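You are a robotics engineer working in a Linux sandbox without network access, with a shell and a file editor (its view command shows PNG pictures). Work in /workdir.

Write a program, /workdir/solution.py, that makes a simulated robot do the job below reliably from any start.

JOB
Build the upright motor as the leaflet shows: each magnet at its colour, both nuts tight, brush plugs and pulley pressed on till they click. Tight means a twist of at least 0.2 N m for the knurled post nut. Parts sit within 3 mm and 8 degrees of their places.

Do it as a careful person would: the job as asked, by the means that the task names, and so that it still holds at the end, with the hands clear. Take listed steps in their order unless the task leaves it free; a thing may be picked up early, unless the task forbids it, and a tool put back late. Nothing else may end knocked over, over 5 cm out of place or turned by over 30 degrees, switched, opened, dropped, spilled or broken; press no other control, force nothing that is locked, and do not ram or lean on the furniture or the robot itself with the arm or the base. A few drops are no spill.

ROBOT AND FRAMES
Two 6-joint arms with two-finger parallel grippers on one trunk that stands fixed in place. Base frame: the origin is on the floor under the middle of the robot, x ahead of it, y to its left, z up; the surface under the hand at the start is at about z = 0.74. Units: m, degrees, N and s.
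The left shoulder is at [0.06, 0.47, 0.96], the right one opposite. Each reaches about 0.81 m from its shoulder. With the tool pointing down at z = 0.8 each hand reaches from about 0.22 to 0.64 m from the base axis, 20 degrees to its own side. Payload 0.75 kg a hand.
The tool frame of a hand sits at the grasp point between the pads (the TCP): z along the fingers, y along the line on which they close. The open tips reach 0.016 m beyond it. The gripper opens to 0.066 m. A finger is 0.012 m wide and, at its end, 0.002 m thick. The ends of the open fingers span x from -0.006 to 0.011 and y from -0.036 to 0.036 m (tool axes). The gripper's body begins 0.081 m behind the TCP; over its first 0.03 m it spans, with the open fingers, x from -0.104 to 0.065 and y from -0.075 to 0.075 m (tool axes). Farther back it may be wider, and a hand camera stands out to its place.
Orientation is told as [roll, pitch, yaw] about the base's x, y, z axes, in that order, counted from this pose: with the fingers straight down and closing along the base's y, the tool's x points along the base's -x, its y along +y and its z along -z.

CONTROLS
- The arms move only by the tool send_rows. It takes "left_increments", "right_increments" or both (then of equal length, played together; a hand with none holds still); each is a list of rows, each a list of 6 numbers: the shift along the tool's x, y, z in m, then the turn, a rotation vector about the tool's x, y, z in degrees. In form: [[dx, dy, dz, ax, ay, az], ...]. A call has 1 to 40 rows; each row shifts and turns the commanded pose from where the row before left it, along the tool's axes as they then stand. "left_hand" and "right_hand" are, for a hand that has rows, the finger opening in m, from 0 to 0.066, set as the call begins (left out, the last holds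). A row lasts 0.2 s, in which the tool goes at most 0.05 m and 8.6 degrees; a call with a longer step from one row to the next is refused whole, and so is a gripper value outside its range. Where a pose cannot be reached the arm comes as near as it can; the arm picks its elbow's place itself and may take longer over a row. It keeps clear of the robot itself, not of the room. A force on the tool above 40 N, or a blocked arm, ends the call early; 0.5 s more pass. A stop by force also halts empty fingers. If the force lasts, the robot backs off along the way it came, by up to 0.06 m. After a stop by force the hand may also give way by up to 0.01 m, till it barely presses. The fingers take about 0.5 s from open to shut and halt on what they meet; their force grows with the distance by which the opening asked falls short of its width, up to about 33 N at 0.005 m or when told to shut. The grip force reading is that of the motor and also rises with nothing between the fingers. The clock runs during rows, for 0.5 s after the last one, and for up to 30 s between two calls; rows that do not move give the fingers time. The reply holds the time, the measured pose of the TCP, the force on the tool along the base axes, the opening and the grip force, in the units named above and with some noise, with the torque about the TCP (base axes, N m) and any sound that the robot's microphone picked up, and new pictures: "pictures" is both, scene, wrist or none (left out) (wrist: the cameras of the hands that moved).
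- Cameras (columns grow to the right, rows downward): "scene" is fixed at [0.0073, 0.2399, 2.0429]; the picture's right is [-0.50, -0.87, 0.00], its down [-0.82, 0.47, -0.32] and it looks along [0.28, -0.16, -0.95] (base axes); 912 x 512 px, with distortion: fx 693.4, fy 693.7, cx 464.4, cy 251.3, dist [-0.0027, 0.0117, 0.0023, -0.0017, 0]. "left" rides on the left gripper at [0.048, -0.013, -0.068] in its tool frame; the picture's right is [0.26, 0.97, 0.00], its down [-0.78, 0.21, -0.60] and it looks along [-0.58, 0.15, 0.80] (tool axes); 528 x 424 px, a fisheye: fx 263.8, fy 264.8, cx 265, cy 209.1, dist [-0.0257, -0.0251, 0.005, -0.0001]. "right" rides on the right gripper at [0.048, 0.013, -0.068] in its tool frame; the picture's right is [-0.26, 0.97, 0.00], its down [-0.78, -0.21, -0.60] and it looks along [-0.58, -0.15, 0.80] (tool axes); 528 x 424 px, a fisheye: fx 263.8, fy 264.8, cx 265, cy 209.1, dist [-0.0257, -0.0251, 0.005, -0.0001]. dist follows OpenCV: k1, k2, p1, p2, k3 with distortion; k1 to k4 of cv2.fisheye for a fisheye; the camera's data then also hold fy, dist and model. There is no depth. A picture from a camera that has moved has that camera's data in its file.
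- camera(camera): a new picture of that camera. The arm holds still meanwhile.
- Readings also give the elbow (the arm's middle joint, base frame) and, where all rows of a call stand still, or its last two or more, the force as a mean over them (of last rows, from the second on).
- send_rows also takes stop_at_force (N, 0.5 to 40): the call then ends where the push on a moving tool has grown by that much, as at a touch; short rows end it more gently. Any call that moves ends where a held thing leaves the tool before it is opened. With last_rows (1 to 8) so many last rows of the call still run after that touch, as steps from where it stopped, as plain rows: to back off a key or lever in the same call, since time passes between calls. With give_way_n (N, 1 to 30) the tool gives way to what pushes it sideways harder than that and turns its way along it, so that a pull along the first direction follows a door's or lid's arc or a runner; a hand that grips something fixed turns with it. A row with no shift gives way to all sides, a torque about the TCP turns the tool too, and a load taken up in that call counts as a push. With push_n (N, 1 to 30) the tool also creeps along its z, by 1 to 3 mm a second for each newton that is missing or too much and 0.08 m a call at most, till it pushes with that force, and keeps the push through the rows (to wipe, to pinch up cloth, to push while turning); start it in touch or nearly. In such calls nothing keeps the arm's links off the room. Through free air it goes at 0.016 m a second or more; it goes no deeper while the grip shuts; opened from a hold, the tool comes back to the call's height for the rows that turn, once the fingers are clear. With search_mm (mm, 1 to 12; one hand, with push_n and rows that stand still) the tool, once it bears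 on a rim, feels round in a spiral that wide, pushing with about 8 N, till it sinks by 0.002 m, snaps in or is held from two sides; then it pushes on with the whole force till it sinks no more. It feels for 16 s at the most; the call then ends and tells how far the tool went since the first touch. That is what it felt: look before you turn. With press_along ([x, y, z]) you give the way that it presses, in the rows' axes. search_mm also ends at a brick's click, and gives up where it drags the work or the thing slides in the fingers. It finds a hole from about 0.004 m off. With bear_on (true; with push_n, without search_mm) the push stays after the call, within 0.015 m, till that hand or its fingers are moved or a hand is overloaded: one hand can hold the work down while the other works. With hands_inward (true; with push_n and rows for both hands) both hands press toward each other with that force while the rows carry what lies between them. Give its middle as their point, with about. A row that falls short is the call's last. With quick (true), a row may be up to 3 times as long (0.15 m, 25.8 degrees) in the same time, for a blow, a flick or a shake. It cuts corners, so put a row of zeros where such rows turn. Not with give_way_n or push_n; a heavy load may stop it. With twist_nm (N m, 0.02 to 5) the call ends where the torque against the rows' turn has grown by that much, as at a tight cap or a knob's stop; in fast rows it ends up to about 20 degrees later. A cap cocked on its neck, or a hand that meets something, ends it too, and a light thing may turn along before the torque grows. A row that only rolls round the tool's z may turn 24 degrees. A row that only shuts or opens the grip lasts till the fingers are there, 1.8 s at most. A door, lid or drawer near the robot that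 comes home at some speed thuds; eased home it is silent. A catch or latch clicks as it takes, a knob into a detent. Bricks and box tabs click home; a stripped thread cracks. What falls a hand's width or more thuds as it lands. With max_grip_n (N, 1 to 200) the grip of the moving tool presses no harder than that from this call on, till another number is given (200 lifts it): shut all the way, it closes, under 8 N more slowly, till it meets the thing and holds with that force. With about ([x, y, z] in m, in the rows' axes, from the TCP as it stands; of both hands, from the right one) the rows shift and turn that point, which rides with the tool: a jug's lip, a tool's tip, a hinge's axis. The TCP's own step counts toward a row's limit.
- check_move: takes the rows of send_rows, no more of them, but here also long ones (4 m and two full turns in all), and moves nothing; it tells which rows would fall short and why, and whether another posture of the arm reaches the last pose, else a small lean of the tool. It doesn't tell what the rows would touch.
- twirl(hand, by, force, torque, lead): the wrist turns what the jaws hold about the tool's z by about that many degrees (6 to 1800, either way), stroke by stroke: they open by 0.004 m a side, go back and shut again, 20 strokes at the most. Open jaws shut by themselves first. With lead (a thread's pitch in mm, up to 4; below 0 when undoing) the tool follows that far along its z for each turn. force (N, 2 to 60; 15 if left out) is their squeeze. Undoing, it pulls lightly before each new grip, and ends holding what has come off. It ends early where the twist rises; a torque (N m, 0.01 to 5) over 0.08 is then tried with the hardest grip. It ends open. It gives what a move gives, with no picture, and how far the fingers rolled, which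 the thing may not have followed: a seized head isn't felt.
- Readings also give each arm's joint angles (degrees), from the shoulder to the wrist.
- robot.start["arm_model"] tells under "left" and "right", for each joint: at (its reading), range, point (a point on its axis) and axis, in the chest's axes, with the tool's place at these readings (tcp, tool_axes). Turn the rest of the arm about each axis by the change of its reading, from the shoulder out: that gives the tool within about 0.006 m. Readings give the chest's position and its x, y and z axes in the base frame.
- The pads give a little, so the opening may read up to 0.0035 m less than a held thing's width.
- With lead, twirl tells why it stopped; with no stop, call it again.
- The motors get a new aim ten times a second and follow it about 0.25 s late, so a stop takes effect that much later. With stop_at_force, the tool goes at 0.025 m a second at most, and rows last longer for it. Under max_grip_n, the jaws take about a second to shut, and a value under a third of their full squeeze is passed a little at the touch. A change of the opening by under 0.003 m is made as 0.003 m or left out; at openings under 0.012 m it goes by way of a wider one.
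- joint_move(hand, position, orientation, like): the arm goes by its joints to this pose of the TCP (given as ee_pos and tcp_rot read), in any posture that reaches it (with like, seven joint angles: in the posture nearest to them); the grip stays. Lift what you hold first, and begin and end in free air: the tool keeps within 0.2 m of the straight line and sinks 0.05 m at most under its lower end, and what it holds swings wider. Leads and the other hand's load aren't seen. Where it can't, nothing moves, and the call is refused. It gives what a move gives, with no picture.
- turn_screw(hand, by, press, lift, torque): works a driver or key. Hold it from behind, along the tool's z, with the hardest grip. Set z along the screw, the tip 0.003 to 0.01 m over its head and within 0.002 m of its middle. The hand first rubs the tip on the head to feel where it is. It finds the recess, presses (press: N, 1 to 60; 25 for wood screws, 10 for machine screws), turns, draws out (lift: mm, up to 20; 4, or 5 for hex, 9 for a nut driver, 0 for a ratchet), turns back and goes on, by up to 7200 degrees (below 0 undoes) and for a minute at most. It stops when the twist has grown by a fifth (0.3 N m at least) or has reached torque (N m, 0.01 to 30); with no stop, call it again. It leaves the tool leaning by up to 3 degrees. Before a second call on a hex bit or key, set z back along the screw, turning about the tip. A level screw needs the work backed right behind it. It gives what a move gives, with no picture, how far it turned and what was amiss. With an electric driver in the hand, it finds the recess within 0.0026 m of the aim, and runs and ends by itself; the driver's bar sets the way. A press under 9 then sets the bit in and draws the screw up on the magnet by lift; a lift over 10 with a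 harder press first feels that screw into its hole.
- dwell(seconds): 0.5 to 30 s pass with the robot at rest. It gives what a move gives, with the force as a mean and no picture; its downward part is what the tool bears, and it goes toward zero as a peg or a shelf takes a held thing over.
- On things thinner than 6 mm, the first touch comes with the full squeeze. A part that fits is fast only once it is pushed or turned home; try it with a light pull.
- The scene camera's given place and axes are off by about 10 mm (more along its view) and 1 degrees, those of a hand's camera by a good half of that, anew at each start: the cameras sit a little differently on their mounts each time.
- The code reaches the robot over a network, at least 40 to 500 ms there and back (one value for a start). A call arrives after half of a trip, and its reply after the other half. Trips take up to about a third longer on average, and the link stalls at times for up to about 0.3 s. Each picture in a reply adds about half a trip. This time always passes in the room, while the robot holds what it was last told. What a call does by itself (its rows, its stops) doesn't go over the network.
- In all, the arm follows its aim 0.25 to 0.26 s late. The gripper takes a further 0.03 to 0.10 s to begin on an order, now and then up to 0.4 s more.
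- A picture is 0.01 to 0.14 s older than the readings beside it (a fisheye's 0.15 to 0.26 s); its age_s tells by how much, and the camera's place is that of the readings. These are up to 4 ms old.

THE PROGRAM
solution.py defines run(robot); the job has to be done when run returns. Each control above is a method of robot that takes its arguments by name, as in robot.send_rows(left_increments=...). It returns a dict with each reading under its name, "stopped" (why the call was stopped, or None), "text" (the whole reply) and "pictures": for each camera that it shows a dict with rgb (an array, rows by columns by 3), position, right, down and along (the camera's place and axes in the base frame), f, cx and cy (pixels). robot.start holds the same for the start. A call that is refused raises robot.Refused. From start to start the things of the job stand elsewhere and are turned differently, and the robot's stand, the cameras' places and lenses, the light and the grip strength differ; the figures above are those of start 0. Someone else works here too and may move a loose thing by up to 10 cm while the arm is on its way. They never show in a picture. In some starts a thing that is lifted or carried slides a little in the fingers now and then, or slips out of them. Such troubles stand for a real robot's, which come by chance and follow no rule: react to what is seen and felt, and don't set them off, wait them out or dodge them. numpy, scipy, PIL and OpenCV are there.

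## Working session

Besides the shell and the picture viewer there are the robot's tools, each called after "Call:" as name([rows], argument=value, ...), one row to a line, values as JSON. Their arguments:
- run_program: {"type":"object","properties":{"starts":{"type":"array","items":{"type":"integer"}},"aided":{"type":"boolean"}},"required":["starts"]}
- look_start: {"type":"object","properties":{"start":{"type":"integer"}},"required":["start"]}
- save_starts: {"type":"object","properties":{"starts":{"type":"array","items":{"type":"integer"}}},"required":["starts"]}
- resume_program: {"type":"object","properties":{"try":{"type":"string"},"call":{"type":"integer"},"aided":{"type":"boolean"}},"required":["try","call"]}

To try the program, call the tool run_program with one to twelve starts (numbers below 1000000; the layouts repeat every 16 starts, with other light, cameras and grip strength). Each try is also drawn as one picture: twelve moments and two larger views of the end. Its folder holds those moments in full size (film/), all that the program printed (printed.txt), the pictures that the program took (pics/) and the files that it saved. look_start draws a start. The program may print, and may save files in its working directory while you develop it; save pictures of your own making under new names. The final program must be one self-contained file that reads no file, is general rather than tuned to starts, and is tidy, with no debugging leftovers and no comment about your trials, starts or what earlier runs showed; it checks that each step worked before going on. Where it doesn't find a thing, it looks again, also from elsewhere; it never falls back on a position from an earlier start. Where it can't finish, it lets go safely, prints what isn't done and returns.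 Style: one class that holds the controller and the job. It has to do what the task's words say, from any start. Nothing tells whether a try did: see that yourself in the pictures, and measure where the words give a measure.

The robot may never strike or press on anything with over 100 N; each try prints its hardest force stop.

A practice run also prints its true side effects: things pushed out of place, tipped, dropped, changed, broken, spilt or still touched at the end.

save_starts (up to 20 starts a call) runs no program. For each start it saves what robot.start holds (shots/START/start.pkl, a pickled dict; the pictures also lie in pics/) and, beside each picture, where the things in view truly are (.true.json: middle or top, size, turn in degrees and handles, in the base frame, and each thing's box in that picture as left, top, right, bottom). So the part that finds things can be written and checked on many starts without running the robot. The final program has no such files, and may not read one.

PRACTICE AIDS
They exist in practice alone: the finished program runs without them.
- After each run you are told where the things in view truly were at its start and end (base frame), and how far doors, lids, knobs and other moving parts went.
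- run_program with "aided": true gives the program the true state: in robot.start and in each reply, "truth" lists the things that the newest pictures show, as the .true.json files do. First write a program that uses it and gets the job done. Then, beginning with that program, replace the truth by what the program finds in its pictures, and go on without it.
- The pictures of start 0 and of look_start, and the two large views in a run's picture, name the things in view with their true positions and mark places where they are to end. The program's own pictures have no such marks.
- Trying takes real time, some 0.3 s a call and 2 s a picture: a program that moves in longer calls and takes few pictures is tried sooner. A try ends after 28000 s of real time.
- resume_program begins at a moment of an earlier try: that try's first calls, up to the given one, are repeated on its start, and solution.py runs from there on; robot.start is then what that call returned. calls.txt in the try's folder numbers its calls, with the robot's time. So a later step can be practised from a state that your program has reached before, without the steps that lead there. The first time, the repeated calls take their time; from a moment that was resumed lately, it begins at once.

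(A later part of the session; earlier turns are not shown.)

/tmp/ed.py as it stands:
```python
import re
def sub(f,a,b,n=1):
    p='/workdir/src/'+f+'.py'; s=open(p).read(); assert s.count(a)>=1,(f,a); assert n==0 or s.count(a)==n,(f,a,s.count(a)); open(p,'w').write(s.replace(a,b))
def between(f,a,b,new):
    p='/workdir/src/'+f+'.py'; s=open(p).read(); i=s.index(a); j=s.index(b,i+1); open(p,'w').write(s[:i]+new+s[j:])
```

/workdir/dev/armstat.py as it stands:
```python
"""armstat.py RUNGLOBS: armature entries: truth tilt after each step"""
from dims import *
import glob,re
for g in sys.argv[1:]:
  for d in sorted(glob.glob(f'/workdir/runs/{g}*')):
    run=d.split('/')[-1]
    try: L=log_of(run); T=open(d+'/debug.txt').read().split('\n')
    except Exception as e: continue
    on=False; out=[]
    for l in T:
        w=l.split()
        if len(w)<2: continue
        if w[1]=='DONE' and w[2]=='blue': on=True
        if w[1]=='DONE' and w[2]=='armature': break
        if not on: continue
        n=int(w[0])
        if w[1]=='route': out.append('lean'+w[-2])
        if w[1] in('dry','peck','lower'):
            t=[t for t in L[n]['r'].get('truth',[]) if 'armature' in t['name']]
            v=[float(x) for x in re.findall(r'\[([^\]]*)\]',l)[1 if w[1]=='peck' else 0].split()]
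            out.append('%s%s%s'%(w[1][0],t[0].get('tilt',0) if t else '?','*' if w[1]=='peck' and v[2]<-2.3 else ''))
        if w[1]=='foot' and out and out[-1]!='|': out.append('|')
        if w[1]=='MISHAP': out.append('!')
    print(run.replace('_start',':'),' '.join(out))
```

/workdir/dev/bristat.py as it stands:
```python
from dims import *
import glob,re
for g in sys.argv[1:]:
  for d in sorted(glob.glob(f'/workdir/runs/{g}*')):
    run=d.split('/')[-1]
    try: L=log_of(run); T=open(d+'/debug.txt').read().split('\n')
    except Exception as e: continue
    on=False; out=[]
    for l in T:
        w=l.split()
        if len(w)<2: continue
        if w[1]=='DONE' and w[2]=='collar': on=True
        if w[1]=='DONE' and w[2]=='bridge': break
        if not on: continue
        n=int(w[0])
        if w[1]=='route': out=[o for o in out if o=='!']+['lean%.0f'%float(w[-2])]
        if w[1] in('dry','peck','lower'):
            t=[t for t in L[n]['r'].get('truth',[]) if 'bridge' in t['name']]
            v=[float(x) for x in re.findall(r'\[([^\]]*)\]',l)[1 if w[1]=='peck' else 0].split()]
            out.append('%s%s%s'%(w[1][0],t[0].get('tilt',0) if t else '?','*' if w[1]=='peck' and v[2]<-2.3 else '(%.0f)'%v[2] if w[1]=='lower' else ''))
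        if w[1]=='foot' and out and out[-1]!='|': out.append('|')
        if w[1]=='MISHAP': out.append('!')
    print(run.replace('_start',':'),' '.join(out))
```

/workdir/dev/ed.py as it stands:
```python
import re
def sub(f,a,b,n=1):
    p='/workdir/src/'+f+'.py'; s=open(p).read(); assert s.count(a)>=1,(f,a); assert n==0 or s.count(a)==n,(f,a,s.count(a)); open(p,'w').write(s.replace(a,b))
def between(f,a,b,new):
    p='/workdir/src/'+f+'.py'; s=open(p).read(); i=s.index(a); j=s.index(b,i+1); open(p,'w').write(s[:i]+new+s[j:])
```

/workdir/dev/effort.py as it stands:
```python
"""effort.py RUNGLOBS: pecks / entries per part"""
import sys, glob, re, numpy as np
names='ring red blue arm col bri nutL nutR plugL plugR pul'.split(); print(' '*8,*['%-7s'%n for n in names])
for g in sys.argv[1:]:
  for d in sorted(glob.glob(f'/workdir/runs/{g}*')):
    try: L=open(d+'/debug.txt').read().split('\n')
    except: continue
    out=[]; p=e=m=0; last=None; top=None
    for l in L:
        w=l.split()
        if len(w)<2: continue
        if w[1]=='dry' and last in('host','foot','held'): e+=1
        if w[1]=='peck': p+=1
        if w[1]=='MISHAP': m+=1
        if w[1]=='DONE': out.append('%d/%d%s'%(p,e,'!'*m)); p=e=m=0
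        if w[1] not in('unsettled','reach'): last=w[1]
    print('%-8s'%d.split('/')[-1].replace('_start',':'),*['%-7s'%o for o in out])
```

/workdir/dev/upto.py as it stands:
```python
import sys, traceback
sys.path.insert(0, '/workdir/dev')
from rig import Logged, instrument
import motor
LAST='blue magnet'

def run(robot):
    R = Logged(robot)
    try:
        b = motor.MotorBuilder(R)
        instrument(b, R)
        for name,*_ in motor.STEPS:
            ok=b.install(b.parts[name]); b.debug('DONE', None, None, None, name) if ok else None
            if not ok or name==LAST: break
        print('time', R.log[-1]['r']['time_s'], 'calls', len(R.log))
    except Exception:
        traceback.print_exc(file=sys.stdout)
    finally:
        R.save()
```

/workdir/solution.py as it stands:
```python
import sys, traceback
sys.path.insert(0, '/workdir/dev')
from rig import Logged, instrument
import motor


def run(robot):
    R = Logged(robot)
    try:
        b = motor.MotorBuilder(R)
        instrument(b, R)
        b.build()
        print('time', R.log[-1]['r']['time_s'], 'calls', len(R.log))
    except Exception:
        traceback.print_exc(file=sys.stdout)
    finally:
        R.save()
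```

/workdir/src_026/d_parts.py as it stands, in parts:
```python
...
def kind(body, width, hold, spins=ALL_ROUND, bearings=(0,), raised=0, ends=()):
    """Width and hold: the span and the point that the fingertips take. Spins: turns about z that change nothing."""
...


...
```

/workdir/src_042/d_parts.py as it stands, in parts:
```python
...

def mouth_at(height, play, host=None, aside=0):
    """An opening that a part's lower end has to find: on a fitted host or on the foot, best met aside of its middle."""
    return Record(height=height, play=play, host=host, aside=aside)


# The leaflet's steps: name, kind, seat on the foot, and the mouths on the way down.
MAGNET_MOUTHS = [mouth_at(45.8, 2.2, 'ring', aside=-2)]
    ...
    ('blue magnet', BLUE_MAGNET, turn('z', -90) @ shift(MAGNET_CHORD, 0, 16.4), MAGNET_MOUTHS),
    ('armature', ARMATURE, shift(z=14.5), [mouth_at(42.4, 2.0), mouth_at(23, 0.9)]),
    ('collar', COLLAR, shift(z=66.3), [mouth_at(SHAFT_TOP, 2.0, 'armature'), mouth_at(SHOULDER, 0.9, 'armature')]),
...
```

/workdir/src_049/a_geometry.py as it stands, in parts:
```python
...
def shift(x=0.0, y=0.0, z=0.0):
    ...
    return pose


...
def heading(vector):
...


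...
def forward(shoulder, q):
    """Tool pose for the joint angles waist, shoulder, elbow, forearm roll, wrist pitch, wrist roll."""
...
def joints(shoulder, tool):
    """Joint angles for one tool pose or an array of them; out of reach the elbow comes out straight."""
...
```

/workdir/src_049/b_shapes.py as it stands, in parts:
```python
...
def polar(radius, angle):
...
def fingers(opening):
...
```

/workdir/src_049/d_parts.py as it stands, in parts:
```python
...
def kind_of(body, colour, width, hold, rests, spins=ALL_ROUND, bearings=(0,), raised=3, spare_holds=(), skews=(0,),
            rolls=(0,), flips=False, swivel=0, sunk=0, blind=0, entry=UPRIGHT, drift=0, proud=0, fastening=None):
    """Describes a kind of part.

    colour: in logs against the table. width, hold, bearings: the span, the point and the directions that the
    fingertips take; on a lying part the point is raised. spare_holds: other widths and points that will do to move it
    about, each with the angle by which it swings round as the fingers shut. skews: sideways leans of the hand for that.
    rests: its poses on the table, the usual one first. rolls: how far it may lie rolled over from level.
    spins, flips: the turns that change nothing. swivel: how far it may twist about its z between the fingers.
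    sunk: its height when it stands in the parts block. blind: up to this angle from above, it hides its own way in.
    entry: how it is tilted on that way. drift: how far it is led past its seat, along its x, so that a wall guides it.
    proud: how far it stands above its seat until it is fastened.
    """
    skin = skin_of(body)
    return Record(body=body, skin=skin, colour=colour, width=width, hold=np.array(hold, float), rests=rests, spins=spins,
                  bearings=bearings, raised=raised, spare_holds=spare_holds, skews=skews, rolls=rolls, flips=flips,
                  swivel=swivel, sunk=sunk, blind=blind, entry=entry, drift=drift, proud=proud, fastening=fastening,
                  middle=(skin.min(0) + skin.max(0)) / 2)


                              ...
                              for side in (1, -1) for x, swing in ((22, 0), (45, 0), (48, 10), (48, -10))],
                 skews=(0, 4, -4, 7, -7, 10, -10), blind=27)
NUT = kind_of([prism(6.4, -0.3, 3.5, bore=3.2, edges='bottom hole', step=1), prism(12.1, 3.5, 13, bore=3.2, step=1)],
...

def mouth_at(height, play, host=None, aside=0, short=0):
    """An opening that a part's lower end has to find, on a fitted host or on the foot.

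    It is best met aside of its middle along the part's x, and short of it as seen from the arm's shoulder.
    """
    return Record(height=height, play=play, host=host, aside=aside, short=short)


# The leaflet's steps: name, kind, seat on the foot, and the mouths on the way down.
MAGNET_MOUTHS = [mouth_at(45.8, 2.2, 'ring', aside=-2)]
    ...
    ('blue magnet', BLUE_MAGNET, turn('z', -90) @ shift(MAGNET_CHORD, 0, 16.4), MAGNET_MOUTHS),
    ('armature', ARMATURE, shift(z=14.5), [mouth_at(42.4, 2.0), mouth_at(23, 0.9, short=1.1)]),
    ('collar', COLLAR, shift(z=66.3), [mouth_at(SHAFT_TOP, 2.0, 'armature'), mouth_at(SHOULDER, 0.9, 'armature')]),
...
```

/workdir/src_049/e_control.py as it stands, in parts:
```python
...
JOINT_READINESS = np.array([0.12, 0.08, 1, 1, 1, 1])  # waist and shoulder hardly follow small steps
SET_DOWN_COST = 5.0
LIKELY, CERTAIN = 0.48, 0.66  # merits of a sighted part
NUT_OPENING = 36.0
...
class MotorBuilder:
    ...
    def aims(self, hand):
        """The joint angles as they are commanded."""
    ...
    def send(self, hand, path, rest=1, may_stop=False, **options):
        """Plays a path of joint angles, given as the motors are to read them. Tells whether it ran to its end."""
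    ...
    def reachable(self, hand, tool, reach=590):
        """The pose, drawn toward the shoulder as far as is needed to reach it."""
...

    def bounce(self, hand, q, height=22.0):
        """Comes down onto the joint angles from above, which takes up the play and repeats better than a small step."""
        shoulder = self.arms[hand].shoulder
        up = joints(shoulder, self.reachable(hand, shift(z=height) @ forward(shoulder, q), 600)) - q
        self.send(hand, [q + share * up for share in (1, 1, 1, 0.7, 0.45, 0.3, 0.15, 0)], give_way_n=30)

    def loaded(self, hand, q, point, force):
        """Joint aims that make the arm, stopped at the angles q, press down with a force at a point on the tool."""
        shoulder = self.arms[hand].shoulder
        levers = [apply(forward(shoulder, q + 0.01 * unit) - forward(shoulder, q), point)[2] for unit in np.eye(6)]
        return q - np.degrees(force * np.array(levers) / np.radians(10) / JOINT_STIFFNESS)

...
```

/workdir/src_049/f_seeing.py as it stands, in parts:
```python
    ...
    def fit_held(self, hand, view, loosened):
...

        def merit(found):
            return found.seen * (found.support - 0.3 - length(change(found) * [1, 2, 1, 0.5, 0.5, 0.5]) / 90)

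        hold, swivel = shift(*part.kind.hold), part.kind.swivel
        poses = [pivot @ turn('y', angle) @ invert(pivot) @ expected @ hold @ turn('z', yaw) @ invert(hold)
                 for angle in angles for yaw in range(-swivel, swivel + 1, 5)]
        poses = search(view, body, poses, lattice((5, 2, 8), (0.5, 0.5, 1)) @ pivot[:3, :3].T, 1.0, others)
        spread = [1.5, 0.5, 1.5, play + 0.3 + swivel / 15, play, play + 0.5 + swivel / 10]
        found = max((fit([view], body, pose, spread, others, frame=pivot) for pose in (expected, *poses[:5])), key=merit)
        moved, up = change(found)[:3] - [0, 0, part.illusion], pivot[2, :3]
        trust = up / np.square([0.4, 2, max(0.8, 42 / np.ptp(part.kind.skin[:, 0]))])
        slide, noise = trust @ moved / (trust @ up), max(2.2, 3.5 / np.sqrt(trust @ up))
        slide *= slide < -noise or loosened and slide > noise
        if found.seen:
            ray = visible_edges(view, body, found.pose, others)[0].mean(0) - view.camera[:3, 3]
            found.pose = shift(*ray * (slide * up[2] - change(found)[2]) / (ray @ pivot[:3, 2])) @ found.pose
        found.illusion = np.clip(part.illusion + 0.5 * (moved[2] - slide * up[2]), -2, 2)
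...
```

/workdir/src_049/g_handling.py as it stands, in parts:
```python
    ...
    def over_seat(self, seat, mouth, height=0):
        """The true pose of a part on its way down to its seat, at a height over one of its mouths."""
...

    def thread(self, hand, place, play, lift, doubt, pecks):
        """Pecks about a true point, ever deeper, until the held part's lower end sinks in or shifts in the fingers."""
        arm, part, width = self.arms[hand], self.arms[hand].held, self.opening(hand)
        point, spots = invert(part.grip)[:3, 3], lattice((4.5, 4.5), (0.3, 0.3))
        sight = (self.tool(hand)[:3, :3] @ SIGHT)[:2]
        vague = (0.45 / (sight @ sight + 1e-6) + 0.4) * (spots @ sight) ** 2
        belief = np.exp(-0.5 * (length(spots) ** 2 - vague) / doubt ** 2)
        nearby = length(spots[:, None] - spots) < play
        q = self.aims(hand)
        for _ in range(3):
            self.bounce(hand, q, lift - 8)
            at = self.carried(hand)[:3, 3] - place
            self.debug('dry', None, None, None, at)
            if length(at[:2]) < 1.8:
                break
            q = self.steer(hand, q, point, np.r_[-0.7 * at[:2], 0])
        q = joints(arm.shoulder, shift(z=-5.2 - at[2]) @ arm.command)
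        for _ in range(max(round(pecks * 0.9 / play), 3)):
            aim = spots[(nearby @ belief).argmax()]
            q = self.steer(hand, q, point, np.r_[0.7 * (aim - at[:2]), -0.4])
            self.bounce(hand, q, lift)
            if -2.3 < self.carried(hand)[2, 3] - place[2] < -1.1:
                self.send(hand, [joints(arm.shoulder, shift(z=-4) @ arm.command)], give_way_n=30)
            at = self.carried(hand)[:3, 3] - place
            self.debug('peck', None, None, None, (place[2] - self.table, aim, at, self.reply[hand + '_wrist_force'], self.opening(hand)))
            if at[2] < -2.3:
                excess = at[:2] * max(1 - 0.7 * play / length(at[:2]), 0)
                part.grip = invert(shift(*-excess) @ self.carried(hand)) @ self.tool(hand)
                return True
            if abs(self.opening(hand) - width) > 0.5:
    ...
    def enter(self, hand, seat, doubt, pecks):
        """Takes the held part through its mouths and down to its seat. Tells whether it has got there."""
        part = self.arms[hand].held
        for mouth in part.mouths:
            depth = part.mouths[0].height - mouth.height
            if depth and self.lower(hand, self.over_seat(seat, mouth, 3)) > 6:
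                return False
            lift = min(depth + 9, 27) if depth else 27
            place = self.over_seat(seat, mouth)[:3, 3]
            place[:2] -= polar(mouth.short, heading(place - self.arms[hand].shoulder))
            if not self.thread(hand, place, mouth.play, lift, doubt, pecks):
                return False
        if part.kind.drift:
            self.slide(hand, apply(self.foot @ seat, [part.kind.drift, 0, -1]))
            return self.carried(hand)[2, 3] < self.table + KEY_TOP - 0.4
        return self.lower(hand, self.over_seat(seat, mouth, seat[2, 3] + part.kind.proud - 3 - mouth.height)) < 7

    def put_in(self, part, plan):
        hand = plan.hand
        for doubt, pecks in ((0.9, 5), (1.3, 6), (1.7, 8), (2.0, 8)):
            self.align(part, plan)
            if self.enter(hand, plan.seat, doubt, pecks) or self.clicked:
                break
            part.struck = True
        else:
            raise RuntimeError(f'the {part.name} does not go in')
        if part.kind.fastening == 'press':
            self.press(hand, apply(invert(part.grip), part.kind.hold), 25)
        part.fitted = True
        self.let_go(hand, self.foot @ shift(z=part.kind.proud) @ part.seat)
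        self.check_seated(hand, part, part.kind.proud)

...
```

```bash
cd /workdir && cat > /tmp/e1.py <<'EOF'
from ed import *
between('e_control','    def bounce(','    def loaded(','''    def bounce(self, hand, q, height=22.0, guided=False):
        """Comes down onto the joint angles from above, which takes up the play and repeats better than a small step.

        A part that is guided on its way must not swing aside, so the wrist waits while the shoulder takes up its slack.
        """
        shoulder, slack = self.arms[hand].shoulder, SHOULDER_SLACK * np.eye(6)[1]
        up = joints(shoulder, self.reachable(hand, shift(z=height - 12 * guided) @ forward(shoulder, q), 600)) - q
        if guided:
            path = [q - slack, q + up - slack, q + up - slack] + [q + share * up for share in (1, 0.65, 0.4, 0.2, 0)]
        else:
            path = [q + share * up for share in (1, 1, 1, 0.7, 0.45, 0.3, 0.15, 0)]
        self.send(hand, path, give_way_n=30)

''')
sub('e_control','SET_DOWN_COST = 5.0\n','SHOULDER_SLACK = 1.3  # degrees by which its aim turns back before it follows\nSET_DOWN_COST = 5.0\n')
sub('g_handling','def thread(self, hand, place, play, lift, doubt, pecks):','def thread(self, hand, place, play, depth, doubt, pecks):')
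sub('g_handling','''        """Pecks about a true point, ever deeper, until the held part's lower end sinks in or shifts in the fingers."""
''','''        """Pecks about a true point, ever deeper, until the held part's lower end sinks in or shifts in the fingers.

        The point lies at a depth below the part's first mouth.
        """
''')
sub('g_handling','''        q = self.aims(hand)
        for _ in range(3):
            self.bounce(hand, q, lift - 8)
''','''        q, guided = self.aims(hand), depth > 0
        lift = min(depth + 9, 27) if guided else 27
        for _ in range(3):
            self.bounce(hand, q, max(lift - 8, 17), guided)
''')
sub('g_handling','''            self.bounce(hand, q, lift)
''','''            self.bounce(hand, q, lift, guided)
''')
sub('g_handling','''            lift = min(depth + 9, 27) if depth else 27
            place = self.over_seat(seat, mouth)[:3, 3]
            place[:2] -= polar(mouth.short, heading(place - self.arms[hand].shoulder))
            if not self.thread(hand, place, mouth.play, lift, doubt, pecks):
''','''            if not self.thread(hand, self.over_seat(seat, mouth)[:3, 3], mouth.play, depth, doubt, pecks):
''')
sub('g_handling','part.struck = True','part.struck = not part.kind.square')
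between('d_parts','def mouth_at(','# The leaflet','''def mouth_at(height, play, host=None, aside=0):
    """An opening that a part's lower end has to find, on a fitted host or on the foot; best met aside along its x."""
    return Record(height=height, play=play, host=host, aside=aside)


''')
sub('d_parts','mouth_at(23, 0.9, short=1.1)','mouth_at(23, 0.9)')
sub('d_parts','''            rolls=(0,), flips=False, swivel=0, sunk=0,''','''            rolls=(0,), flips=False, swivel=0, square=False, sunk=0,''')
sub('d_parts','''    sunk: its height when''','''    square: its flat sides keep it square between them.
    sunk: its height when''')
sub('d_parts','''                  swivel=swivel, sunk=sunk, blind=blind, entry=entry, drift=drift, proud=proud, fastening=fastening,
                  middle=''','''                  swivel=swivel, square=square, sunk=sunk, blind=blind, entry=entry, drift=drift, proud=proud,
                  fastening=fastening, middle=''')
sub('d_parts','skews=(0, 4, -4, 7, -7, 10, -10), blind=27)','skews=(0, 4, -4, 7, -7, 10, -10), square=True, blind=27)')
sub('f_seeing','''        spread = [1.5, 0.5, 1.5, play + 0.3 + swivel / 15, play, play + 0.5 + swivel / 10]
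''','''        rocking = 0.1 if part.kind.square and not loosened else play + 0.35
        spread = [1.5, 0.5, 1.5, rocking + swivel / 15, play, rocking + swivel / 9]
''')
EOF
./py /tmp/e1.py && ./build && grep -n "polar" src/*.py | cut -c1-120; ./py dev/fake.py 2 | tail -3; sed -i "s/^LAST=.*/LAST='bridge'/" dev/upto.py; cp dev/upto.py solution.py
```

```text
src/b_shapes.py:16:def polar(radius, angle):
src/b_shapes.py:32:        corners = [(at + core * np.sign(polar(1, a + 45)), a, a + 90) for a in (0, 90, 180, 270)]
src/b_shapes.py:37:            parts += [line_edge([*(corners[i - 1][0] + polar(radius, a)), z], [*(centre + polar(radiu
src/b_shapes.py:41:        parts += [line_edge([*(at + polar(bore, a)), z], [*(at + polar(radius, a)), z], step) for a i
src/b_shapes.py:48:        lines += [line_edge([*(at + polar(r, a)), low], [*(at + polar(r, a)), high], step)
src/b_shapes.py:105:                        point = centre + polar(solid.radius, angle)
src/c_vision.py:83:            for c, s in (polar(1, 45 * k).astype(np.float32) for k in range(8))]
The motor is built.
time 978.800000000002 calls 411
calls 410 time 979 /tmp/tmp_tlyd6ox
```

Call:
run_program(starts=[216,220,222,223,215,208,213,209], aided=true)

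```text
start 216: the program ran to its end; ended at 685 s after 237 calls; force stops 0; side effects: none; picture: runs/050_start216/film.png
truly, at the start (base frame, m): steel yoke ring middle [0.409, 0.143, 0.756], turned -75.0 degrees; red magnet middle [0.318, 0.187, 0.759], turned 162.0 degrees; blue magnet middle [0.29, 0.12, 0.759], turned -140.0 degrees; copper armature middle [0.326, -0.274, 0.789], turned -118.0 degrees; white thrust collar middle [0.319, -0.211, 0.744], turned 79.0 degrees; brown bearing bridge middle [0.534, 0.1, 0.744], turned -73.0 degrees; knurled post nut middle [0.273, -0.207, 0.746], turned -55.0 degrees; knurled post nut middle [0.255, -0.136, 0.746], turned -110.0 degrees; black brush plug middle [0.46, 0.052, 0.746], turned 172.0 degrees; black brush plug middle [0.451, -0.183, 0.746], turned 53.0 degrees; yellow drive pulley middle [0.384, -0.23, 0.746], turned -81.0 degrees; motor foot middle [0.4, -0.04, 0.786], turned -90.0 degrees; drilled parts block middle [0.535, -0.14, 0.751], turned -90.0 degrees; blue mailer right inner wall middle [0.377, 0.286, 0.741], turned to 0.0 degrees (shut 90.0, open 0.0); blue mailer right wall top middle [0.377, 0.32, 0.741], turned to 0.0 degrees (shut 90.0, open 0.0)
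truly, at the end (base frame, m): steel yoke ring middle [0.4, -0.041, 0.77], turned -136.0 degrees; red magnet middle [0.401, -0.021, 0.776], turned 88.0 degrees; blue magnet middle [0.4, -0.06, 0.776], turned -87.0 degrees; copper armature middle [0.4, -0.04, 0.804], turned -73.0 degrees; brown bearing bridge middle [0.401, -0.041, 0.819], turned -90.0 degrees; knurled post nut middle [0.273, -0.207, 0.746], turned -55.0 degrees; knurled post nut middle [0.255, -0.136, 0.746], turned -110.0 degrees; black brush plug middle [0.46, 0.052, 0.746], turned 172.0 degrees; black brush plug middle [0.451, -0.183, 0.746], turned 53.0 degrees; yellow drive pulley middle [0.372, -0.161, 0.746], turned -89.0 degrees; motor foot middle [0.4, -0.04, 0.786], turned -90.0 degrees; drilled parts block middle [0.535, -0.14, 0.751], turned -90.0 degrees; blue mailer right inner wall middle [0.377, 0.286, 0.741], turned to 0.0 degrees (shut 90.0, open 0.0); leaflet middle [0.749, -0.028, 0.873], turned -85.0 degrees; blue mailer right wall top middle [0.377, 0.32, 0.741], turned to 0.0 degrees (shut 90.0, open 0.0); yellow panel plug middle [0.54, -0.602, 0.746], turned -90.0 degrees
truly, parts that move: blue mailer right inner wall turns from 90 (shut) to 0 (open) degrees: 0 at the start, 0 to 0 on the way, 0 at the end; blue mailer right wall top turns from 90 (shut) to 0 (open) degrees: 0 at the start, 0 to 0 on the way, 0 at the end; blue mailer right outer wall turns from 90 (shut) to 0 (open) degrees: 0 at the start, 0 to 0 on the way, 0 at the end; blue mailer right front ear turns from 90 (shut) to 0 (open) degrees: -0 at the start, -0 to -0 on the way, -0 at the end; blue mailer right back ear turns from 90 (shut) to 0 (open) degrees: 0 at the start, 0 to 0 on the way, 0 at the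 end; blue mailer front wall turns from 90 (shut) to 0 (open) degrees: 0 at the start, 0 to 0 on the way, 0 at the end; blue mailer right lid wing turns from 90 (shut) to 0 (open) degrees: 0 at the start, 0 to 0 on the way, 0 at the end
time 684.5 calls 238

start 220: the program ran to its end; ended at 745 s after 272 calls; force stops 0; side effects: none; picture: runs/050_start220/film.png
truly, at the start (base frame, m): steel yoke ring middle [0.541, 0.241, 0.756], turned -108.0 degrees; red magnet middle [0.392, 0.115, 0.759], turned -14.0 degrees; blue magnet middle [0.312, -0.136, 0.759], turned -79.0 degrees; copper armature middle [0.478, 0.114, 0.789], turned -38.0 degrees; white thrust collar middle [0.29, -0.212, 0.744], turned 1.0 degrees; brown bearing bridge middle [0.577, 0.056, 0.744], turned -115.0 degrees; knurled post nut middle [0.489, -0.192, 0.746], turned 13.0 degrees; knurled post nut middle [0.347, -0.236, 0.746], turned -175.0 degrees; black brush plug middle [0.661, -0.253, 0.746], turned -118.0 degrees; black brush plug middle [0.54, -0.253, 0.746], turned -159.0 degrees; yellow drive pulley middle [0.464, -0.241, 0.746], turned -115.0 degrees; drilled parts block middle [0.585, -0.14, 0.751], turned -90.0 degrees; motor foot middle [0.45, -0.04, 0.786], turned -90.0 degrees; yellow panel plug middle [0.59, -0.602, 0.746], turned -90.0 degrees; blue mailer right inner wall middle [0.427, 0.286, 0.741], turned to 0.0 degrees (shut 90.0, open 0.0); leaflet middle [0.758, -0.005, 0.873], turned -90.0 degrees
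truly, at the end (base frame, m): steel yoke ring middle [0.449, -0.04, 0.77], turned 178.0 degrees; red magnet middle [0.449, -0.021, 0.776], turned 89.0 degrees; blue magnet middle [0.45, -0.059, 0.776], turned -90.0 degrees; copper armature middle [0.45, -0.04, 0.804], turned -38.0 degrees; white thrust collar middle [0.45, -0.04, 0.81], turned -77.0 degrees; brown bearing bridge middle [0.451, -0.04, 0.819], turned -90.0 degrees; knurled post nut middle [0.489, -0.192, 0.746], turned 13.0 degrees; knurled post nut middle [0.347, -0.236, 0.746], turned -175.0 degrees; black brush plug middle [0.661, -0.253, 0.746], turned -118.0 degrees; black brush plug middle [0.54, -0.253, 0.746], turned -159.0 degrees; yellow drive pulley middle [0.464, -0.241, 0.746], turned -115.0 degrees; motor foot middle [0.45, -0.04, 0.786], turned -90.0 degrees; drilled parts block middle [0.585, -0.14, 0.751], turned -90.0 degrees; blue mailer right front ear middle [0.335, 0.363, 0.741], turned to -0.0 degrees (shut 90.0, open 0.0); blue mailer front wall middle [0.334, 0.495, 0.741], turned to 0.0 degrees (shut 90.0, open 0.0); blue mailer right outer wall middle [0.427, 0.355, 0.741], turned to 0.0 degrees (shut 90.0, open 0.0)
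truly, parts that move: blue mailer right inner wall turns from 90 (shut) to 0 (open) degrees: 0 at the start, 0 to 0 on the way, 0 at the end; blue mailer right front ear turns from 90 (shut) to 0 (open) degrees: -0 at the start, -0 to -0 on the way, -0 at the end; blue mailer right wall top turns from 90 (shut) to 0 (open) degrees: 0 at the start, 0 to 0 on the way, 0 at the end; blue mailer right outer wall turns from 90 (shut) to 0 (open) degrees: 0 at the start, 0 to 0 on the way, 0 at the end; blue mailer front wall turns from 90 (shut) to 0 (open) degrees: 0 at the start, 0 to 0 on the way, 0 at the end; blue mailer right back ear turns from 90 (shut) to 0 (open) degrees: 0 at the start, 0 to 0 on the way, 0 at the end; blue mailer right lid wing turns from 90 (shut) to 0 (open) degrees: 0 at the start, 0 to 0 on the way, 0 at the end
time 745.0 calls 273

start 222: the program ran to its end; ended at 677 s after 242 calls; force stops 0; side effects: none; picture: runs/050_start222/film.png
truly, at the start (base frame, m): steel yoke ring middle [0.307, 0.088, 0.756], turned 74.0 degrees; red magnet middle [0.418, 0.125, 0.759], turned 68.0 degrees; blue magnet middle [0.382, 0.036, 0.759], turned -123.0 degrees; copper armature middle [0.526, -0.023, 0.789], turned -37.0 degrees; white thrust collar middle [0.335, -0.189, 0.744], turned 72.0 degrees; brown bearing bridge middle [0.553, 0.091, 0.744], turned 136.0 degrees; knurled post nut middle [0.25, -0.129, 0.746], turned 21.0 degrees; knurled post nut middle [0.31, -0.308, 0.746], turned -162.0 degrees; black brush plug middle [0.542, -0.154, 0.761], turned 87.0 degrees; black brush plug middle [0.479, -0.171, 0.746], turned 69.0 degrees; yellow drive pulley middle [0.398, -0.284, 0.746], turned -41.0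 degrees; motor foot middle [0.4, -0.09, 0.786], turned -90.0 degrees; blue mailer right inner wall middle [0.377, 0.236, 0.741], turned to 0.0 degrees (shut 90.0, open 0.0); blue mailer right wall top middle [0.377, 0.27, 0.741], turned to 0.0 degrees (shut 90.0, open 0.0); drilled parts block middle [0.543, -0.14, 0.751], turned -93.0 degrees; blue mailer right outer wall middle [0.377, 0.305, 0.741], turned to 0.0 degrees (shut 90.0, open 0.0)
truly, at the end (base frame, m): steel yoke ring middle [0.4, -0.091, 0.77], turned 71.0 degrees; red magnet middle [0.4, -0.071, 0.776], turned 90.0 degrees; blue magnet middle [0.401, -0.111, 0.776], turned -88.0 degrees; copper armature middle [0.4, -0.09, 0.804], turned 9.0 degrees; brown bearing bridge middle [0.4, -0.09, 0.819], turned 89.0 degrees; knurled post nut middle [0.25, -0.129, 0.746], turned 21.0 degrees; knurled post nut middle [0.31, -0.308, 0.746], turned -162.0 degrees; black brush plug middle [0.542, -0.154, 0.761], turned 87.0 degrees; black brush plug middle [0.479, -0.171, 0.746], turned 69.0 degrees; yellow drive pulley middle [0.398, -0.284, 0.746], turned -41.0 degrees; motor foot middle [0.4, -0.09, 0.786], turned -90.0 degrees; drilled parts block middle [0.543, -0.14, 0.751], turned -93.0 degrees; leaflet middle [0.739, -0.09, 0.873], turned -93.0 degrees; blue mailer right inner wall middle [0.377, 0.236, 0.741], turned to 0.0 degrees (shut 90.0, open 0.0); blue mailer right wall top middle [0.377, 0.27, 0.741], turned to 0.0 degrees (shut 90.0, open 0.0); blue mailer right outer wall middle [0.377, 0.305, 0.741], turned to 0.0 degrees (shut 90.0, open 0.0)
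truly, parts that move: blue mailer right inner wall turns from 90 (shut) to 0 (open) degrees: 0 at the start, 0 to 0 on the way, 0 at the end; blue mailer right wall top turns from 90 (shut) to 0 (open) degrees: 0 at the start, 0 to 0 on the way, 0 at the end; blue mailer right outer wall turns from 90 (shut) to 0 (open) degrees: 0 at the start, 0 to 0 on the way, 0 at the end; blue mailer right front ear turns from 90 (shut) to 0 (open) degrees: -0 at the start, -0 to -0 on the way, -0 at the end; blue mailer front wall turns from 90 (shut) to 0 (open) degrees: 0 at the start, 0 to 0 on the way, 0 at the end; blue mailer left front ear turns from 90 (shut) to 0 (open) degrees: -0 at the start, -0 to -0 on the way, -0 at the end; blue mailer right back ear turns from 90 (shut) to 0 (open) degrees: 0 at the start, 0 to 0 on the way, 0 at the end; blue mailer right lid wing turns from 90 (shut) to 0 (open) degrees: 0 at the start, 0 to 0 on the way, 0 at the end
time 676.8 calls 243

start 223: the program ran to its end; ended at 628 s after 249 calls; force stops 0; side effects: none; picture: runs/050_start223/film.png
truly, at the start (base frame, m): steel yoke ring middle [0.464, 0.195, 0.756], turned -67.0 degrees; red magnet middle [0.441, 0.276, 0.759], turned 73.0 degrees; blue magnet middle [0.303, 0.107, 0.759], turned -97.0 degrees; copper armature middle [0.498, -0.129, 0.789], turned 131.0 degrees; white thrust collar middle [0.388, 0.289, 0.744], turned -5.0 degrees; brown bearing bridge middle [0.535, 0.179, 0.744], turned -89.0 degrees; knurled post nut middle [0.3, -0.019, 0.746], turned 62.0 degrees; knurled post nut middle [0.321, -0.11, 0.746], turned -96.0 degrees; black brush plug middle [0.571, 0.081, 0.746], turned 94.0 degrees; black brush plug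 middle [0.521, -0.036, 0.746], turned -21.0 degrees; yellow drive pulley middle [0.448, -0.063, 0.746], turned -48.0 degrees; motor foot middle [0.45, 0.06, 0.786], turned -90.0 degrees; blue mailer right inner wall middle [0.427, 0.386, 0.741], turned to 0.0 degrees (shut 90.0, open 0.0); blue mailer right wall top middle [0.427, 0.42, 0.741], turned to 0.0 degrees (shut 90.0, open 0.0); blue mailer right outer wall middle [0.427, 0.455, 0.741], turned to 0.0 degrees (shut 90.0, open 0.0); blue mailer right front ear middle [0.335, 0.463, 0.741], turned to -0.0 degrees (shut 90.0, open 0.0)
truly, at the end (base frame, m): steel yoke ring middle [0.45, 0.059, 0.77], turned -84.0 degrees; red magnet middle [0.45, 0.079, 0.776], turned 89.0 degrees; blue magnet middle [0.45, 0.04, 0.776], turned -87.0 degrees; copper armature middle [0.45, 0.06, 0.804], turned 130.0 degrees; brown bearing bridge middle [0.451, 0.06, 0.819], turned -90.0 degrees; knurled post nut middle [0.3, -0.019, 0.746], turned 62.0 degrees; knurled post nut middle [0.321, -0.11, 0.746], turned -96.0 degrees; black brush plug middle [0.571, 0.081, 0.746], turned 94.0 degrees; black brush plug middle [0.521, -0.036, 0.746], turned -21.0 degrees; yellow drive pulley middle [0.448, -0.063, 0.746], turned -48.0 degrees; motor foot middle [0.45, 0.06, 0.786], turned -90.0 degrees; drilled parts block middle [0.585, -0.04, 0.751], turned -90.0 degrees; blue mailer right inner wall middle [0.427, 0.386, 0.741], turned to 0.0 degrees (shut 90.0, open 0.0); leaflet middle [0.808, 0.049, 0.873], turned -92.0 degrees; blue mailer right wall top middle [0.427, 0.42, 0.741], turned to 0.0 degrees (shut 90.0, open 0.0); yellow panel plug middle [0.59, -0.502, 0.746], turned -90.0 degrees
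truly, parts that move: blue mailer right inner wall turns from 90 (shut) to 0 (open) degrees: 0 at the start, 0 to 0 on the way, 0 at the end; blue mailer right wall top turns from 90 (shut) to 0 (open) degrees: 0 at the start, 0 to 0 on the way, 0 at the end; blue mailer right outer wall turns from 90 (shut) to 0 (open) degrees: 0 at the start, 0 to 0 on the way, 0 at the end; blue mailer right front ear turns from 90 (shut) to 0 (open) degrees: -0 at the start, -0 to -0 on the way, -0 at the end; blue mailer front wall turns from 90 (shut) to 0 (open) degrees: 0 at the start, 0 to 0 on the way, 0 at the end; blue mailer right back ear turns from 90 (shut) to 0 (open) degrees: 0 at the start, 0 to 0 on the way, 0 at the end; blue mailer right lid wing turns from 90 (shut) to 0 (open) degrees: 0 at the start, 0 to 0 on the way, 0 at the end
ring: the ring is not where it was
time 628.1 calls 250

start 215: the program ran to its end; ended at 705 s after 186 calls; force stops 0; side effects: none; picture: runs/050_start215/film.png
truly, at the start (base frame, m): steel yoke ring middle [0.29, -0.111, 0.756], turned -84.0 degrees; red magnet middle [0.34, 0.04, 0.759], turned 112.0 degrees; blue magnet middle [0.307, 0.086, 0.759], turned 60.0 degrees; copper armature middle [0.567, -0.31, 0.789], turned -177.0 degrees; white thrust collar middle [0.585, -0.041, 0.744], turned -95.0 degrees; brown bearing bridge middle [0.493, 0.092, 0.744], turned -93.0 degrees; knurled post nut middle [0.368, -0.209, 0.746], turned -73.0 degrees; knurled post nut middle [0.286, -0.245, 0.746], turned 156.0 degrees; black brush plug middle [0.568, -0.084, 0.746], turned -121.0 degrees; black brush plug middle [0.444, -0.195, 0.746], turned -99.0 degrees; yellow drive pulley middle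 [0.384, -0.293, 0.746], turned -133.0 degrees; motor foot middle [0.4, -0.09, 0.786], turned -90.0 degrees; blue mailer right inner wall middle [0.377, 0.236, 0.741], turned to 0.0 degrees (shut 90.0, open 0.0); blue mailer right wall top middle [0.377, 0.27, 0.741], turned to 0.0 degrees (shut 90.0, open 0.0); drilled parts block middle [0.535, -0.19, 0.751], turned -90.0 degrees; blue mailer right outer wall middle [0.377, 0.305, 0.741], turned to 0.0 degrees (shut 90.0, open 0.0)
truly, at the end (base frame, m): steel yoke ring middle [0.401, -0.09, 0.77], turned -84.0 degrees; red magnet middle [0.34, 0.08, 0.746], turned -7.0 degrees; blue magnet middle [0.306, 0.087, 0.759], turned 58.0 degrees; copper armature middle [0.567, -0.31, 0.789], turned -177.0 degrees; white thrust collar middle [0.585, -0.041, 0.744], turned -95.0 degrees; brown bearing bridge middle [0.493, 0.092, 0.744], turned -93.0 degrees; knurled post nut middle [0.368, -0.209, 0.746], turned -73.0 degrees; knurled post nut middle [0.286, -0.245, 0.746], turned 156.0 degrees; black brush plug middle [0.568, -0.084, 0.746], turned -121.0 degrees; black brush plug middle [0.444, -0.195, 0.746], turned -99.0 degrees; yellow drive pulley middle [0.384, -0.293, 0.746], turned -133.0 degrees; blue mailer right inner wall middle [0.377, 0.236, 0.741], turned to 0.0 degrees (shut 90.0, open 0.0); blue mailer right wall top middle [0.377, 0.27, 0.741], turned to 0.0 degrees (shut 90.0, open 0.0); motor foot middle [0.4, -0.09, 0.786], turned -90.0 degrees; blue mailer right outer wall middle [0.377, 0.305, 0.741], turned to 0.0 degrees (shut 90.0, open 0.0); blue mailer right front ear middle [0.285, 0.313, 0.741], turned to -0.0 degrees (shut 90.0, open 0.0)
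truly, parts that move: blue mailer right inner wall turns from 90 (shut) to 0 (open) degrees: 0 at the start, 0 to 0 on the way, 0 at the end; blue mailer right wall top turns from 90 (shut) to 0 (open) degrees: 0 at the start, 0 to 0 on the way, 0 at the end; blue mailer right outer wall turns from 90 (shut) to 0 (open) degrees: 0 at the start, 0 to 0 on the way, 0 at the end; blue mailer right front ear turns from 90 (shut) to 0 (open) degrees: -0 at the start, -0 to -0 on the way, -0 at the end; blue mailer front wall turns from 90 (shut) to 0 (open) degrees: 0 at the start, 0 to 0 on the way, 0 at the end; blue mailer left front ear turns from 90 (shut) to 0 (open) degrees: -0 at the start, -0 to -0 on the way, -0 at the end; blue mailer right back ear turns from 90 (shut) to 0 (open) degrees: 0 at the start, 0 to 0 on the way, 0 at the end; blue mailer right lid wing turns from 90 (shut) to 0 (open) degrees: 0 at the start, 0 to 0 on the way, 0 at the end
red magnet: the red magnet is not between the fingers any more
red magnet: the red magnet was not gripped well
red magnet: the red magnet is not where it was
red magnet: the red magnet is not where it was
red magnet: the red magnet is not where it was
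red magnet: the red magnet is not where it was
red magnet: the red magnet is not where it was
red magnet: the red magnet is not where it was
red magnet: the red magnet is not where it was
time 704.8 calls 187

start 208: the program ran to its end; ended at 621 s after 242 calls; force stops 0; side effects: none; picture: runs/050_start208/film.png
truly, at the start (base frame, m): steel yoke ring middle [0.431, 0.235, 0.756], turned 164.0 degrees; red magnet middle [0.285, 0.132, 0.759], turned 174.0 degrees; blue magnet middle [0.29, 0.217, 0.759], turned -110.0 degrees; copper armature middle [0.4, -0.154, 0.789], turned 65.0 degrees; white thrust collar middle [0.383, -0.101, 0.744], turned -161.0 degrees; brown bearing bridge middle [0.582, 0.254, 0.744], turned -86.0 degrees; knurled post nut middle [0.24, -0.024, 0.746], turned -50.0 degrees; knurled post nut middle [0.289, -0.122, 0.746], turned 43.0 degrees; black brush plug middle [0.552, 0.074, 0.746], turned 16.0 degrees; black brush plug middle [0.405, -0.055, 0.746], turned 123.0 degrees; yellow drive pulley middle [0.454, -0.107, 0.746], turned -49.0 degrees; motor foot middle [0.4, 0.06, 0.786], turned -90.0 degrees; blue mailer right inner wall middle [0.377, 0.386, 0.741], turned to 0.0 degrees (shut 90.0, open 0.0); blue mailer right wall top middle [0.377, 0.42, 0.741], turned to 0.0 degrees (shut 90.0, open 0.0); drilled parts block middle [0.535, -0.04, 0.751], turned -90.0 degrees; blue mailer right outer wall middle [0.377, 0.455, 0.741], turned to 0.0 degrees (shut 90.0, open 0.0)
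truly, at the end (base frame, m): steel yoke ring middle [0.399, 0.06, 0.77], turned 135.0 degrees; red magnet middle [0.4, 0.079, 0.776], turned 89.0 degrees; blue magnet middle [0.4, 0.04, 0.776], turned -86.0 degrees; copper armature middle [0.4, 0.06, 0.804], turned 50.0 degrees; brown bearing bridge middle [0.401, 0.06, 0.819], turned -90.0 degrees; knurled post nut middle [0.24, -0.024, 0.746], turned -50.0 degrees; knurled post nut middle [0.289, -0.122, 0.746], turned 43.0 degrees; black brush plug middle [0.552, 0.074, 0.746], turned 16.0 degrees; black brush plug middle [0.405, -0.055, 0.746], turned 123.0 degrees; yellow drive pulley middle [0.454, -0.107, 0.746], turned -49.0 degrees; motor foot middle [0.4, 0.06, 0.786], turned -90.0 degrees; drilled parts block middle [0.535, -0.04, 0.751], turned -90.0 degrees; blue mailer right inner wall middle [0.377, 0.386, 0.741], turned to 0.0 degrees (shut 90.0, open 0.0); leaflet middle [0.753, 0.083, 0.873], turned -84.0 degrees; yellow panel plug middle [0.54, -0.502, 0.746], turned -90.0 degrees; blue mailer right wall top middle [0.377, 0.42, 0.741], turned to 0.0 degrees (shut 90.0, open 0.0)
truly, parts that move: blue mailer right inner wall turns from 90 (shut) to 0 (open) degrees: 0 at the start, 0 to 0 on the way, 0 at the end; blue mailer right wall top turns from 90 (shut) to 0 (open) degrees: 0 at the start, 0 to 0 on the way, 0 at the end; blue mailer right outer wall turns from 90 (shut) to 0 (open) degrees: 0 at the start, 0 to 0 on the way, 0 at the end; blue mailer right front ear turns from 90 (shut) to 0 (open) degrees: -0 at the start, -0 to -0 on the way, -0 at the end; blue mailer right back ear turns from 90 (shut) to 0 (open) degrees: 0 at the start, 0 to 0 on the way, 0 at the end; blue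 mailer right lid wing turns from 90 (shut) to 0 (open) degrees: 0 at the start, 0 to 0 on the way, 0 at the end
time 621.0 calls 243

start 213: the program ran to its end; ended at 661 s after 237 calls; force stops 0; side effects: none; picture: runs/050_start213/film.png
truly, at the start (base frame, m): steel yoke ring middle [0.315, 0.086, 0.756], turned -136.0 degrees; red magnet middle [0.4, 0.181, 0.759], turned 157.0 degrees; blue magnet middle [0.31, 0.249, 0.759], turned 80.0 degrees; copper armature middle [0.519, 0.176, 0.789], turned -31.0 degrees; white thrust collar middle [0.394, -0.099, 0.744], turned 106.0 degrees; brown bearing bridge middle [0.489, 0.278, 0.744], turned -129.0 degrees; knurled post nut middle [0.31, -0.062, 0.746], turned 48.0 degrees; knurled post nut middle [0.493, -0.061, 0.746], turned -22.0 degrees; black brush plug middle [0.466, -0.117, 0.746], turned -9.0 degrees; black brush plug middle [0.516, -0.149, 0.746], turned -168.0 degrees; yellow drive pulley middle [0.404, -0.147, 0.746], turned -28.0 degrees; motor foot middle [0.45, 0.06, 0.786], turned -90.0 degrees; drilled parts block middle [0.585, -0.04, 0.751], turned -90.0 degrees; blue mailer right inner wall middle [0.427, 0.386, 0.741], turned to 0.0 degrees (shut 90.0, open 0.0); blue mailer right wall top middle [0.427, 0.42, 0.741], turned to 0.0 degrees (shut 90.0, open 0.0); blue mailer right front ear middle [0.335, 0.463, 0.741], turned to -0.0 degrees (shut 90.0, open 0.0)
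truly, at the end (base frame, m): steel yoke ring middle [0.449, 0.061, 0.77], turned -135.0 degrees; red magnet middle [0.45, 0.08, 0.776], turned 86.0 degrees; blue magnet middle [0.45, 0.041, 0.776], turned -88.0 degrees; copper armature middle [0.45, 0.06, 0.804], turned -91.0 degrees; brown bearing bridge middle [0.45, 0.059, 0.819], turned 90.0 degrees; knurled post nut middle [0.31, -0.062, 0.746], turned 48.0 degrees; knurled post nut middle [0.493, -0.061, 0.746], turned -22.0 degrees; black brush plug middle [0.466, -0.117, 0.746], turned -9.0 degrees; black brush plug middle [0.516, -0.149, 0.746], turned -168.0 degrees; yellow drive pulley middle [0.346, -0.132, 0.746], turned -36.0 degrees; motor foot middle [0.45, 0.06, 0.786], turned -90.0 degrees; drilled parts block middle [0.585, -0.04, 0.751], turned -90.0 degrees; blue mailer right inner wall middle [0.427, 0.386, 0.741], turned to 0.0 degrees (shut 90.0, open 0.0); leaflet middle [0.811, 0.088, 0.873], turned -92.0 degrees; blue mailer right wall top middle [0.427, 0.42, 0.741], turned to 0.0 degrees (shut 90.0, open 0.0); yellow panel plug middle [0.59, -0.502, 0.746], turned -90.0 degrees
truly, parts that move: blue mailer right inner wall turns from 90 (shut) to 0 (open) degrees: 0 at the start, 0 to 0 on the way, 0 at the end; blue mailer right wall top turns from 90 (shut) to 0 (open) degrees: 0 at the start, 0 to 0 on the way, 0 at the end; blue mailer right front ear turns from 90 (shut) to 0 (open) degrees: -0 at the start, -0 to -0 on the way, -0 at the end; blue mailer right outer wall turns from 90 (shut) to 0 (open) degrees: 0 at the start, 0 to 0 on the way, 0 at the end; blue mailer front wall turns from 90 (shut) to 0 (open) degrees: 0 at the start, 0 to 0 on the way, 0 at the end; blue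 mailer right back ear turns from 90 (shut) to 0 (open) degrees: 0 at the start, 0 to 0 on the way, 0 at the end; blue mailer right lid wing turns from 90 (shut) to 0 (open) degrees: 0 at the start, 0 to 0 on the way, 0 at the end
collar: the pulley is not where it was
time 661.2 calls 238

start 209: the program ran to its end; ended at 735 s after 255 calls; force stops 0; side effects: none; picture: runs/050_start209/film.png
truly, at the start (base frame, m): steel yoke ring middle [0.58, 0.232, 0.756], turned 121.0 degrees; red magnet middle [0.427, 0.123, 0.759], turned -6.0 degrees; blue magnet middle [0.359, 0.124, 0.759], turned -163.0 degrees; copper armature middle [0.626, 0.103, 0.789], turned 138.0 degrees; white thrust collar middle [0.402, -0.092, 0.744], turned 176.0 degrees; brown bearing bridge middle [0.342, 0.006, 0.744], turned -86.0 degrees; knurled post nut middle [0.345, -0.098, 0.746], turned 29.0 degrees; knurled post nut middle [0.385, -0.148, 0.746], turned -160.0 degrees; black brush plug middle [0.605, -0.185, 0.746], turned -48.0 degrees; black brush plug middle [0.459, -0.092, 0.746], turned 155.0 degrees; yellow drive pulley middle [0.556, -0.091, 0.746], turned -134.0 degrees; motor foot middle [0.5, 0.01, 0.786], turned -90.0 degrees; blue mailer right inner wall middle [0.477, 0.336, 0.741], turned to 0.0 degrees (shut 90.0, open 0.0); drilled parts block middle [0.635, -0.09, 0.751], turned -90.0 degrees; blue mailer right wall top middle [0.477, 0.37, 0.741], turned to 0.0 degrees (shut 90.0, open 0.0); blue mailer right front ear middle [0.385, 0.413, 0.741], turned to -0.0 degrees (shut 90.0, open 0.0)
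truly, at the end (base frame, m): steel yoke ring middle [0.499, 0.01, 0.77], turned 114.0 degrees; red magnet middle [0.499, 0.03, 0.776], turned 91.0 degrees; blue magnet middle [0.501, -0.008, 0.776], turned -86.0 degrees; copper armature middle [0.5, 0.01, 0.804], turned 93.0 degrees; white thrust collar middle [0.5, 0.01, 0.81], turned 115.0 degrees; brown bearing bridge middle [0.5, 0.01, 0.819], turned -90.0 degrees; knurled post nut middle [0.345, -0.098, 0.746], turned 29.0 degrees; knurled post nut middle [0.385, -0.148, 0.746], turned -160.0 degrees; black brush plug middle [0.605, -0.185, 0.746], turned -48.0 degrees; black brush plug middle [0.459, -0.092, 0.746], turned 155.0 degrees; yellow drive pulley middle [0.556, -0.091, 0.746], turned -134.0 degrees; motor foot middle [0.5, 0.01, 0.786], turned -90.0 degrees; drilled parts block middle [0.635, -0.09, 0.751], turned -90.0 degrees; blue mailer right front ear middle [0.385, 0.413, 0.741], turned to -0.0 degrees (shut 90.0, open 0.0); blue mailer front wall middle [0.384, 0.545, 0.741], turned to 0.0 degrees (shut 90.0, open 0.0); blue mailer right outer wall middle [0.477, 0.405, 0.741], turned to 0.0 degrees (shut 90.0, open 0.0)
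truly, parts that move: blue mailer right inner wall turns from 90 (shut) to 0 (open) degrees: 0 at the start, 0 to 0 on the way, 0 at the end; blue mailer right wall top turns from 90 (shut) to 0 (open) degrees: 0 at the start, 0 to 0 on the way, 0 at the end; blue mailer right front ear turns from 90 (shut) to 0 (open) degrees: -0 at the start, -0 to -0 on the way, -0 at the end; blue mailer front wall turns from 90 (shut) to 0 (open) degrees: 0 at the start, 0 to 0 on the way, 0 at the end; blue mailer right outer wall turns from 90 (shut) to 0 (open) degrees: 0 at the start, 0 to 0 on the way, 0 at the end; blue mailer right back ear turns from 90 (shut) to 0 (open) degrees: 0 at the start, 0 to 0 on the way, 0 at the end; blue mailer right lid wing turns from 90 (shut) to 0 (open) degrees: 0 at the start, 0 to 0 on the way, 0 at the end
ring: the ring is not where it was
time 734.7 calls 256
```

```bash
cd /workdir && ./py dev/effort.py 050 && ./py dev/armstat.py 050 | cut -c1-200; ./py dev/bristat.py 050 | cut -c1-200
```

```text
         ring    red     blue    arm     col     bri     nutL    nutR    plugL   plugR   pul    
050:208  1/1     1/1     1/1     3/1     3/1     9/2    
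050:209  1/1!    1/1     1/1     2/1     2/1     3/1    
050:213  1/1     1/1     1/1     3/1     2/1!    3/1    
050:215  1/1    
050:216  1/1     1/1     1/1     2/1     2/1     3/1    
050:220  1/1     1/1     1/1     3/1     2/1     4/1    
050:222  1/1     1/1     1/1     2/1     2/1     5/1    
050:223  1/1!    1/1     1/1     4/1     4/1     3/1    
050:208 lean20.01 | d0 p0* l0 d0 p1 p1* l1 |
050:209 lean30.0 | d0 p0* l0 d0 d0 p1* l2 |
050:213 lean5.0 | d0 p1 p1* l1 d1 p1* l1 |
050:215 
050:216 lean4.97 | d1 p1* l1 d1 p1* l0 |
050:220 lean25.03 | d0 p0* l0 d1 d0 d1 p1 p1* l0 |
050:222 lean25.0 | d2 p2* l2 d1 p1* l0 |
050:223 lean25.0 | d1 p0* l0 d0 d0 p0 p1 p1* l1 |
050:208 lean5 | d0 p0* l0(0) d0 p1 p0 p0 p0 p1 | d0 p0* l0(1) d0 d0 p1* l1(-1) d1 p1* l1(2) |
050:209 lean30 | d1 p1* l1(1) d1 p1* l1(-2) d1 p1* l0(4) |
050:213 lean10 | d1 p1* l1(-0) d0 d1 p1* l1(-1) d1 p1* l1(3) |
050:215 
050:216 lean20 | d0 p0* l0(-3) d0 p0* l0(-0) d1 p0* l0(3) |
050:220 lean25 | d1 p1* l1(-0) d1 p2 p1* l0(-1) d0 d1 p0* l0(4) |
050:222 lean25 | d0 p1 p0* l1(3) d1 p2 p1* l1(-2) d1 p0* l0(3) |
050:223 lean10 | d0 p0* l0(-3) d0 d1 p1* l1(0) d0 p1* l1(3) |
```

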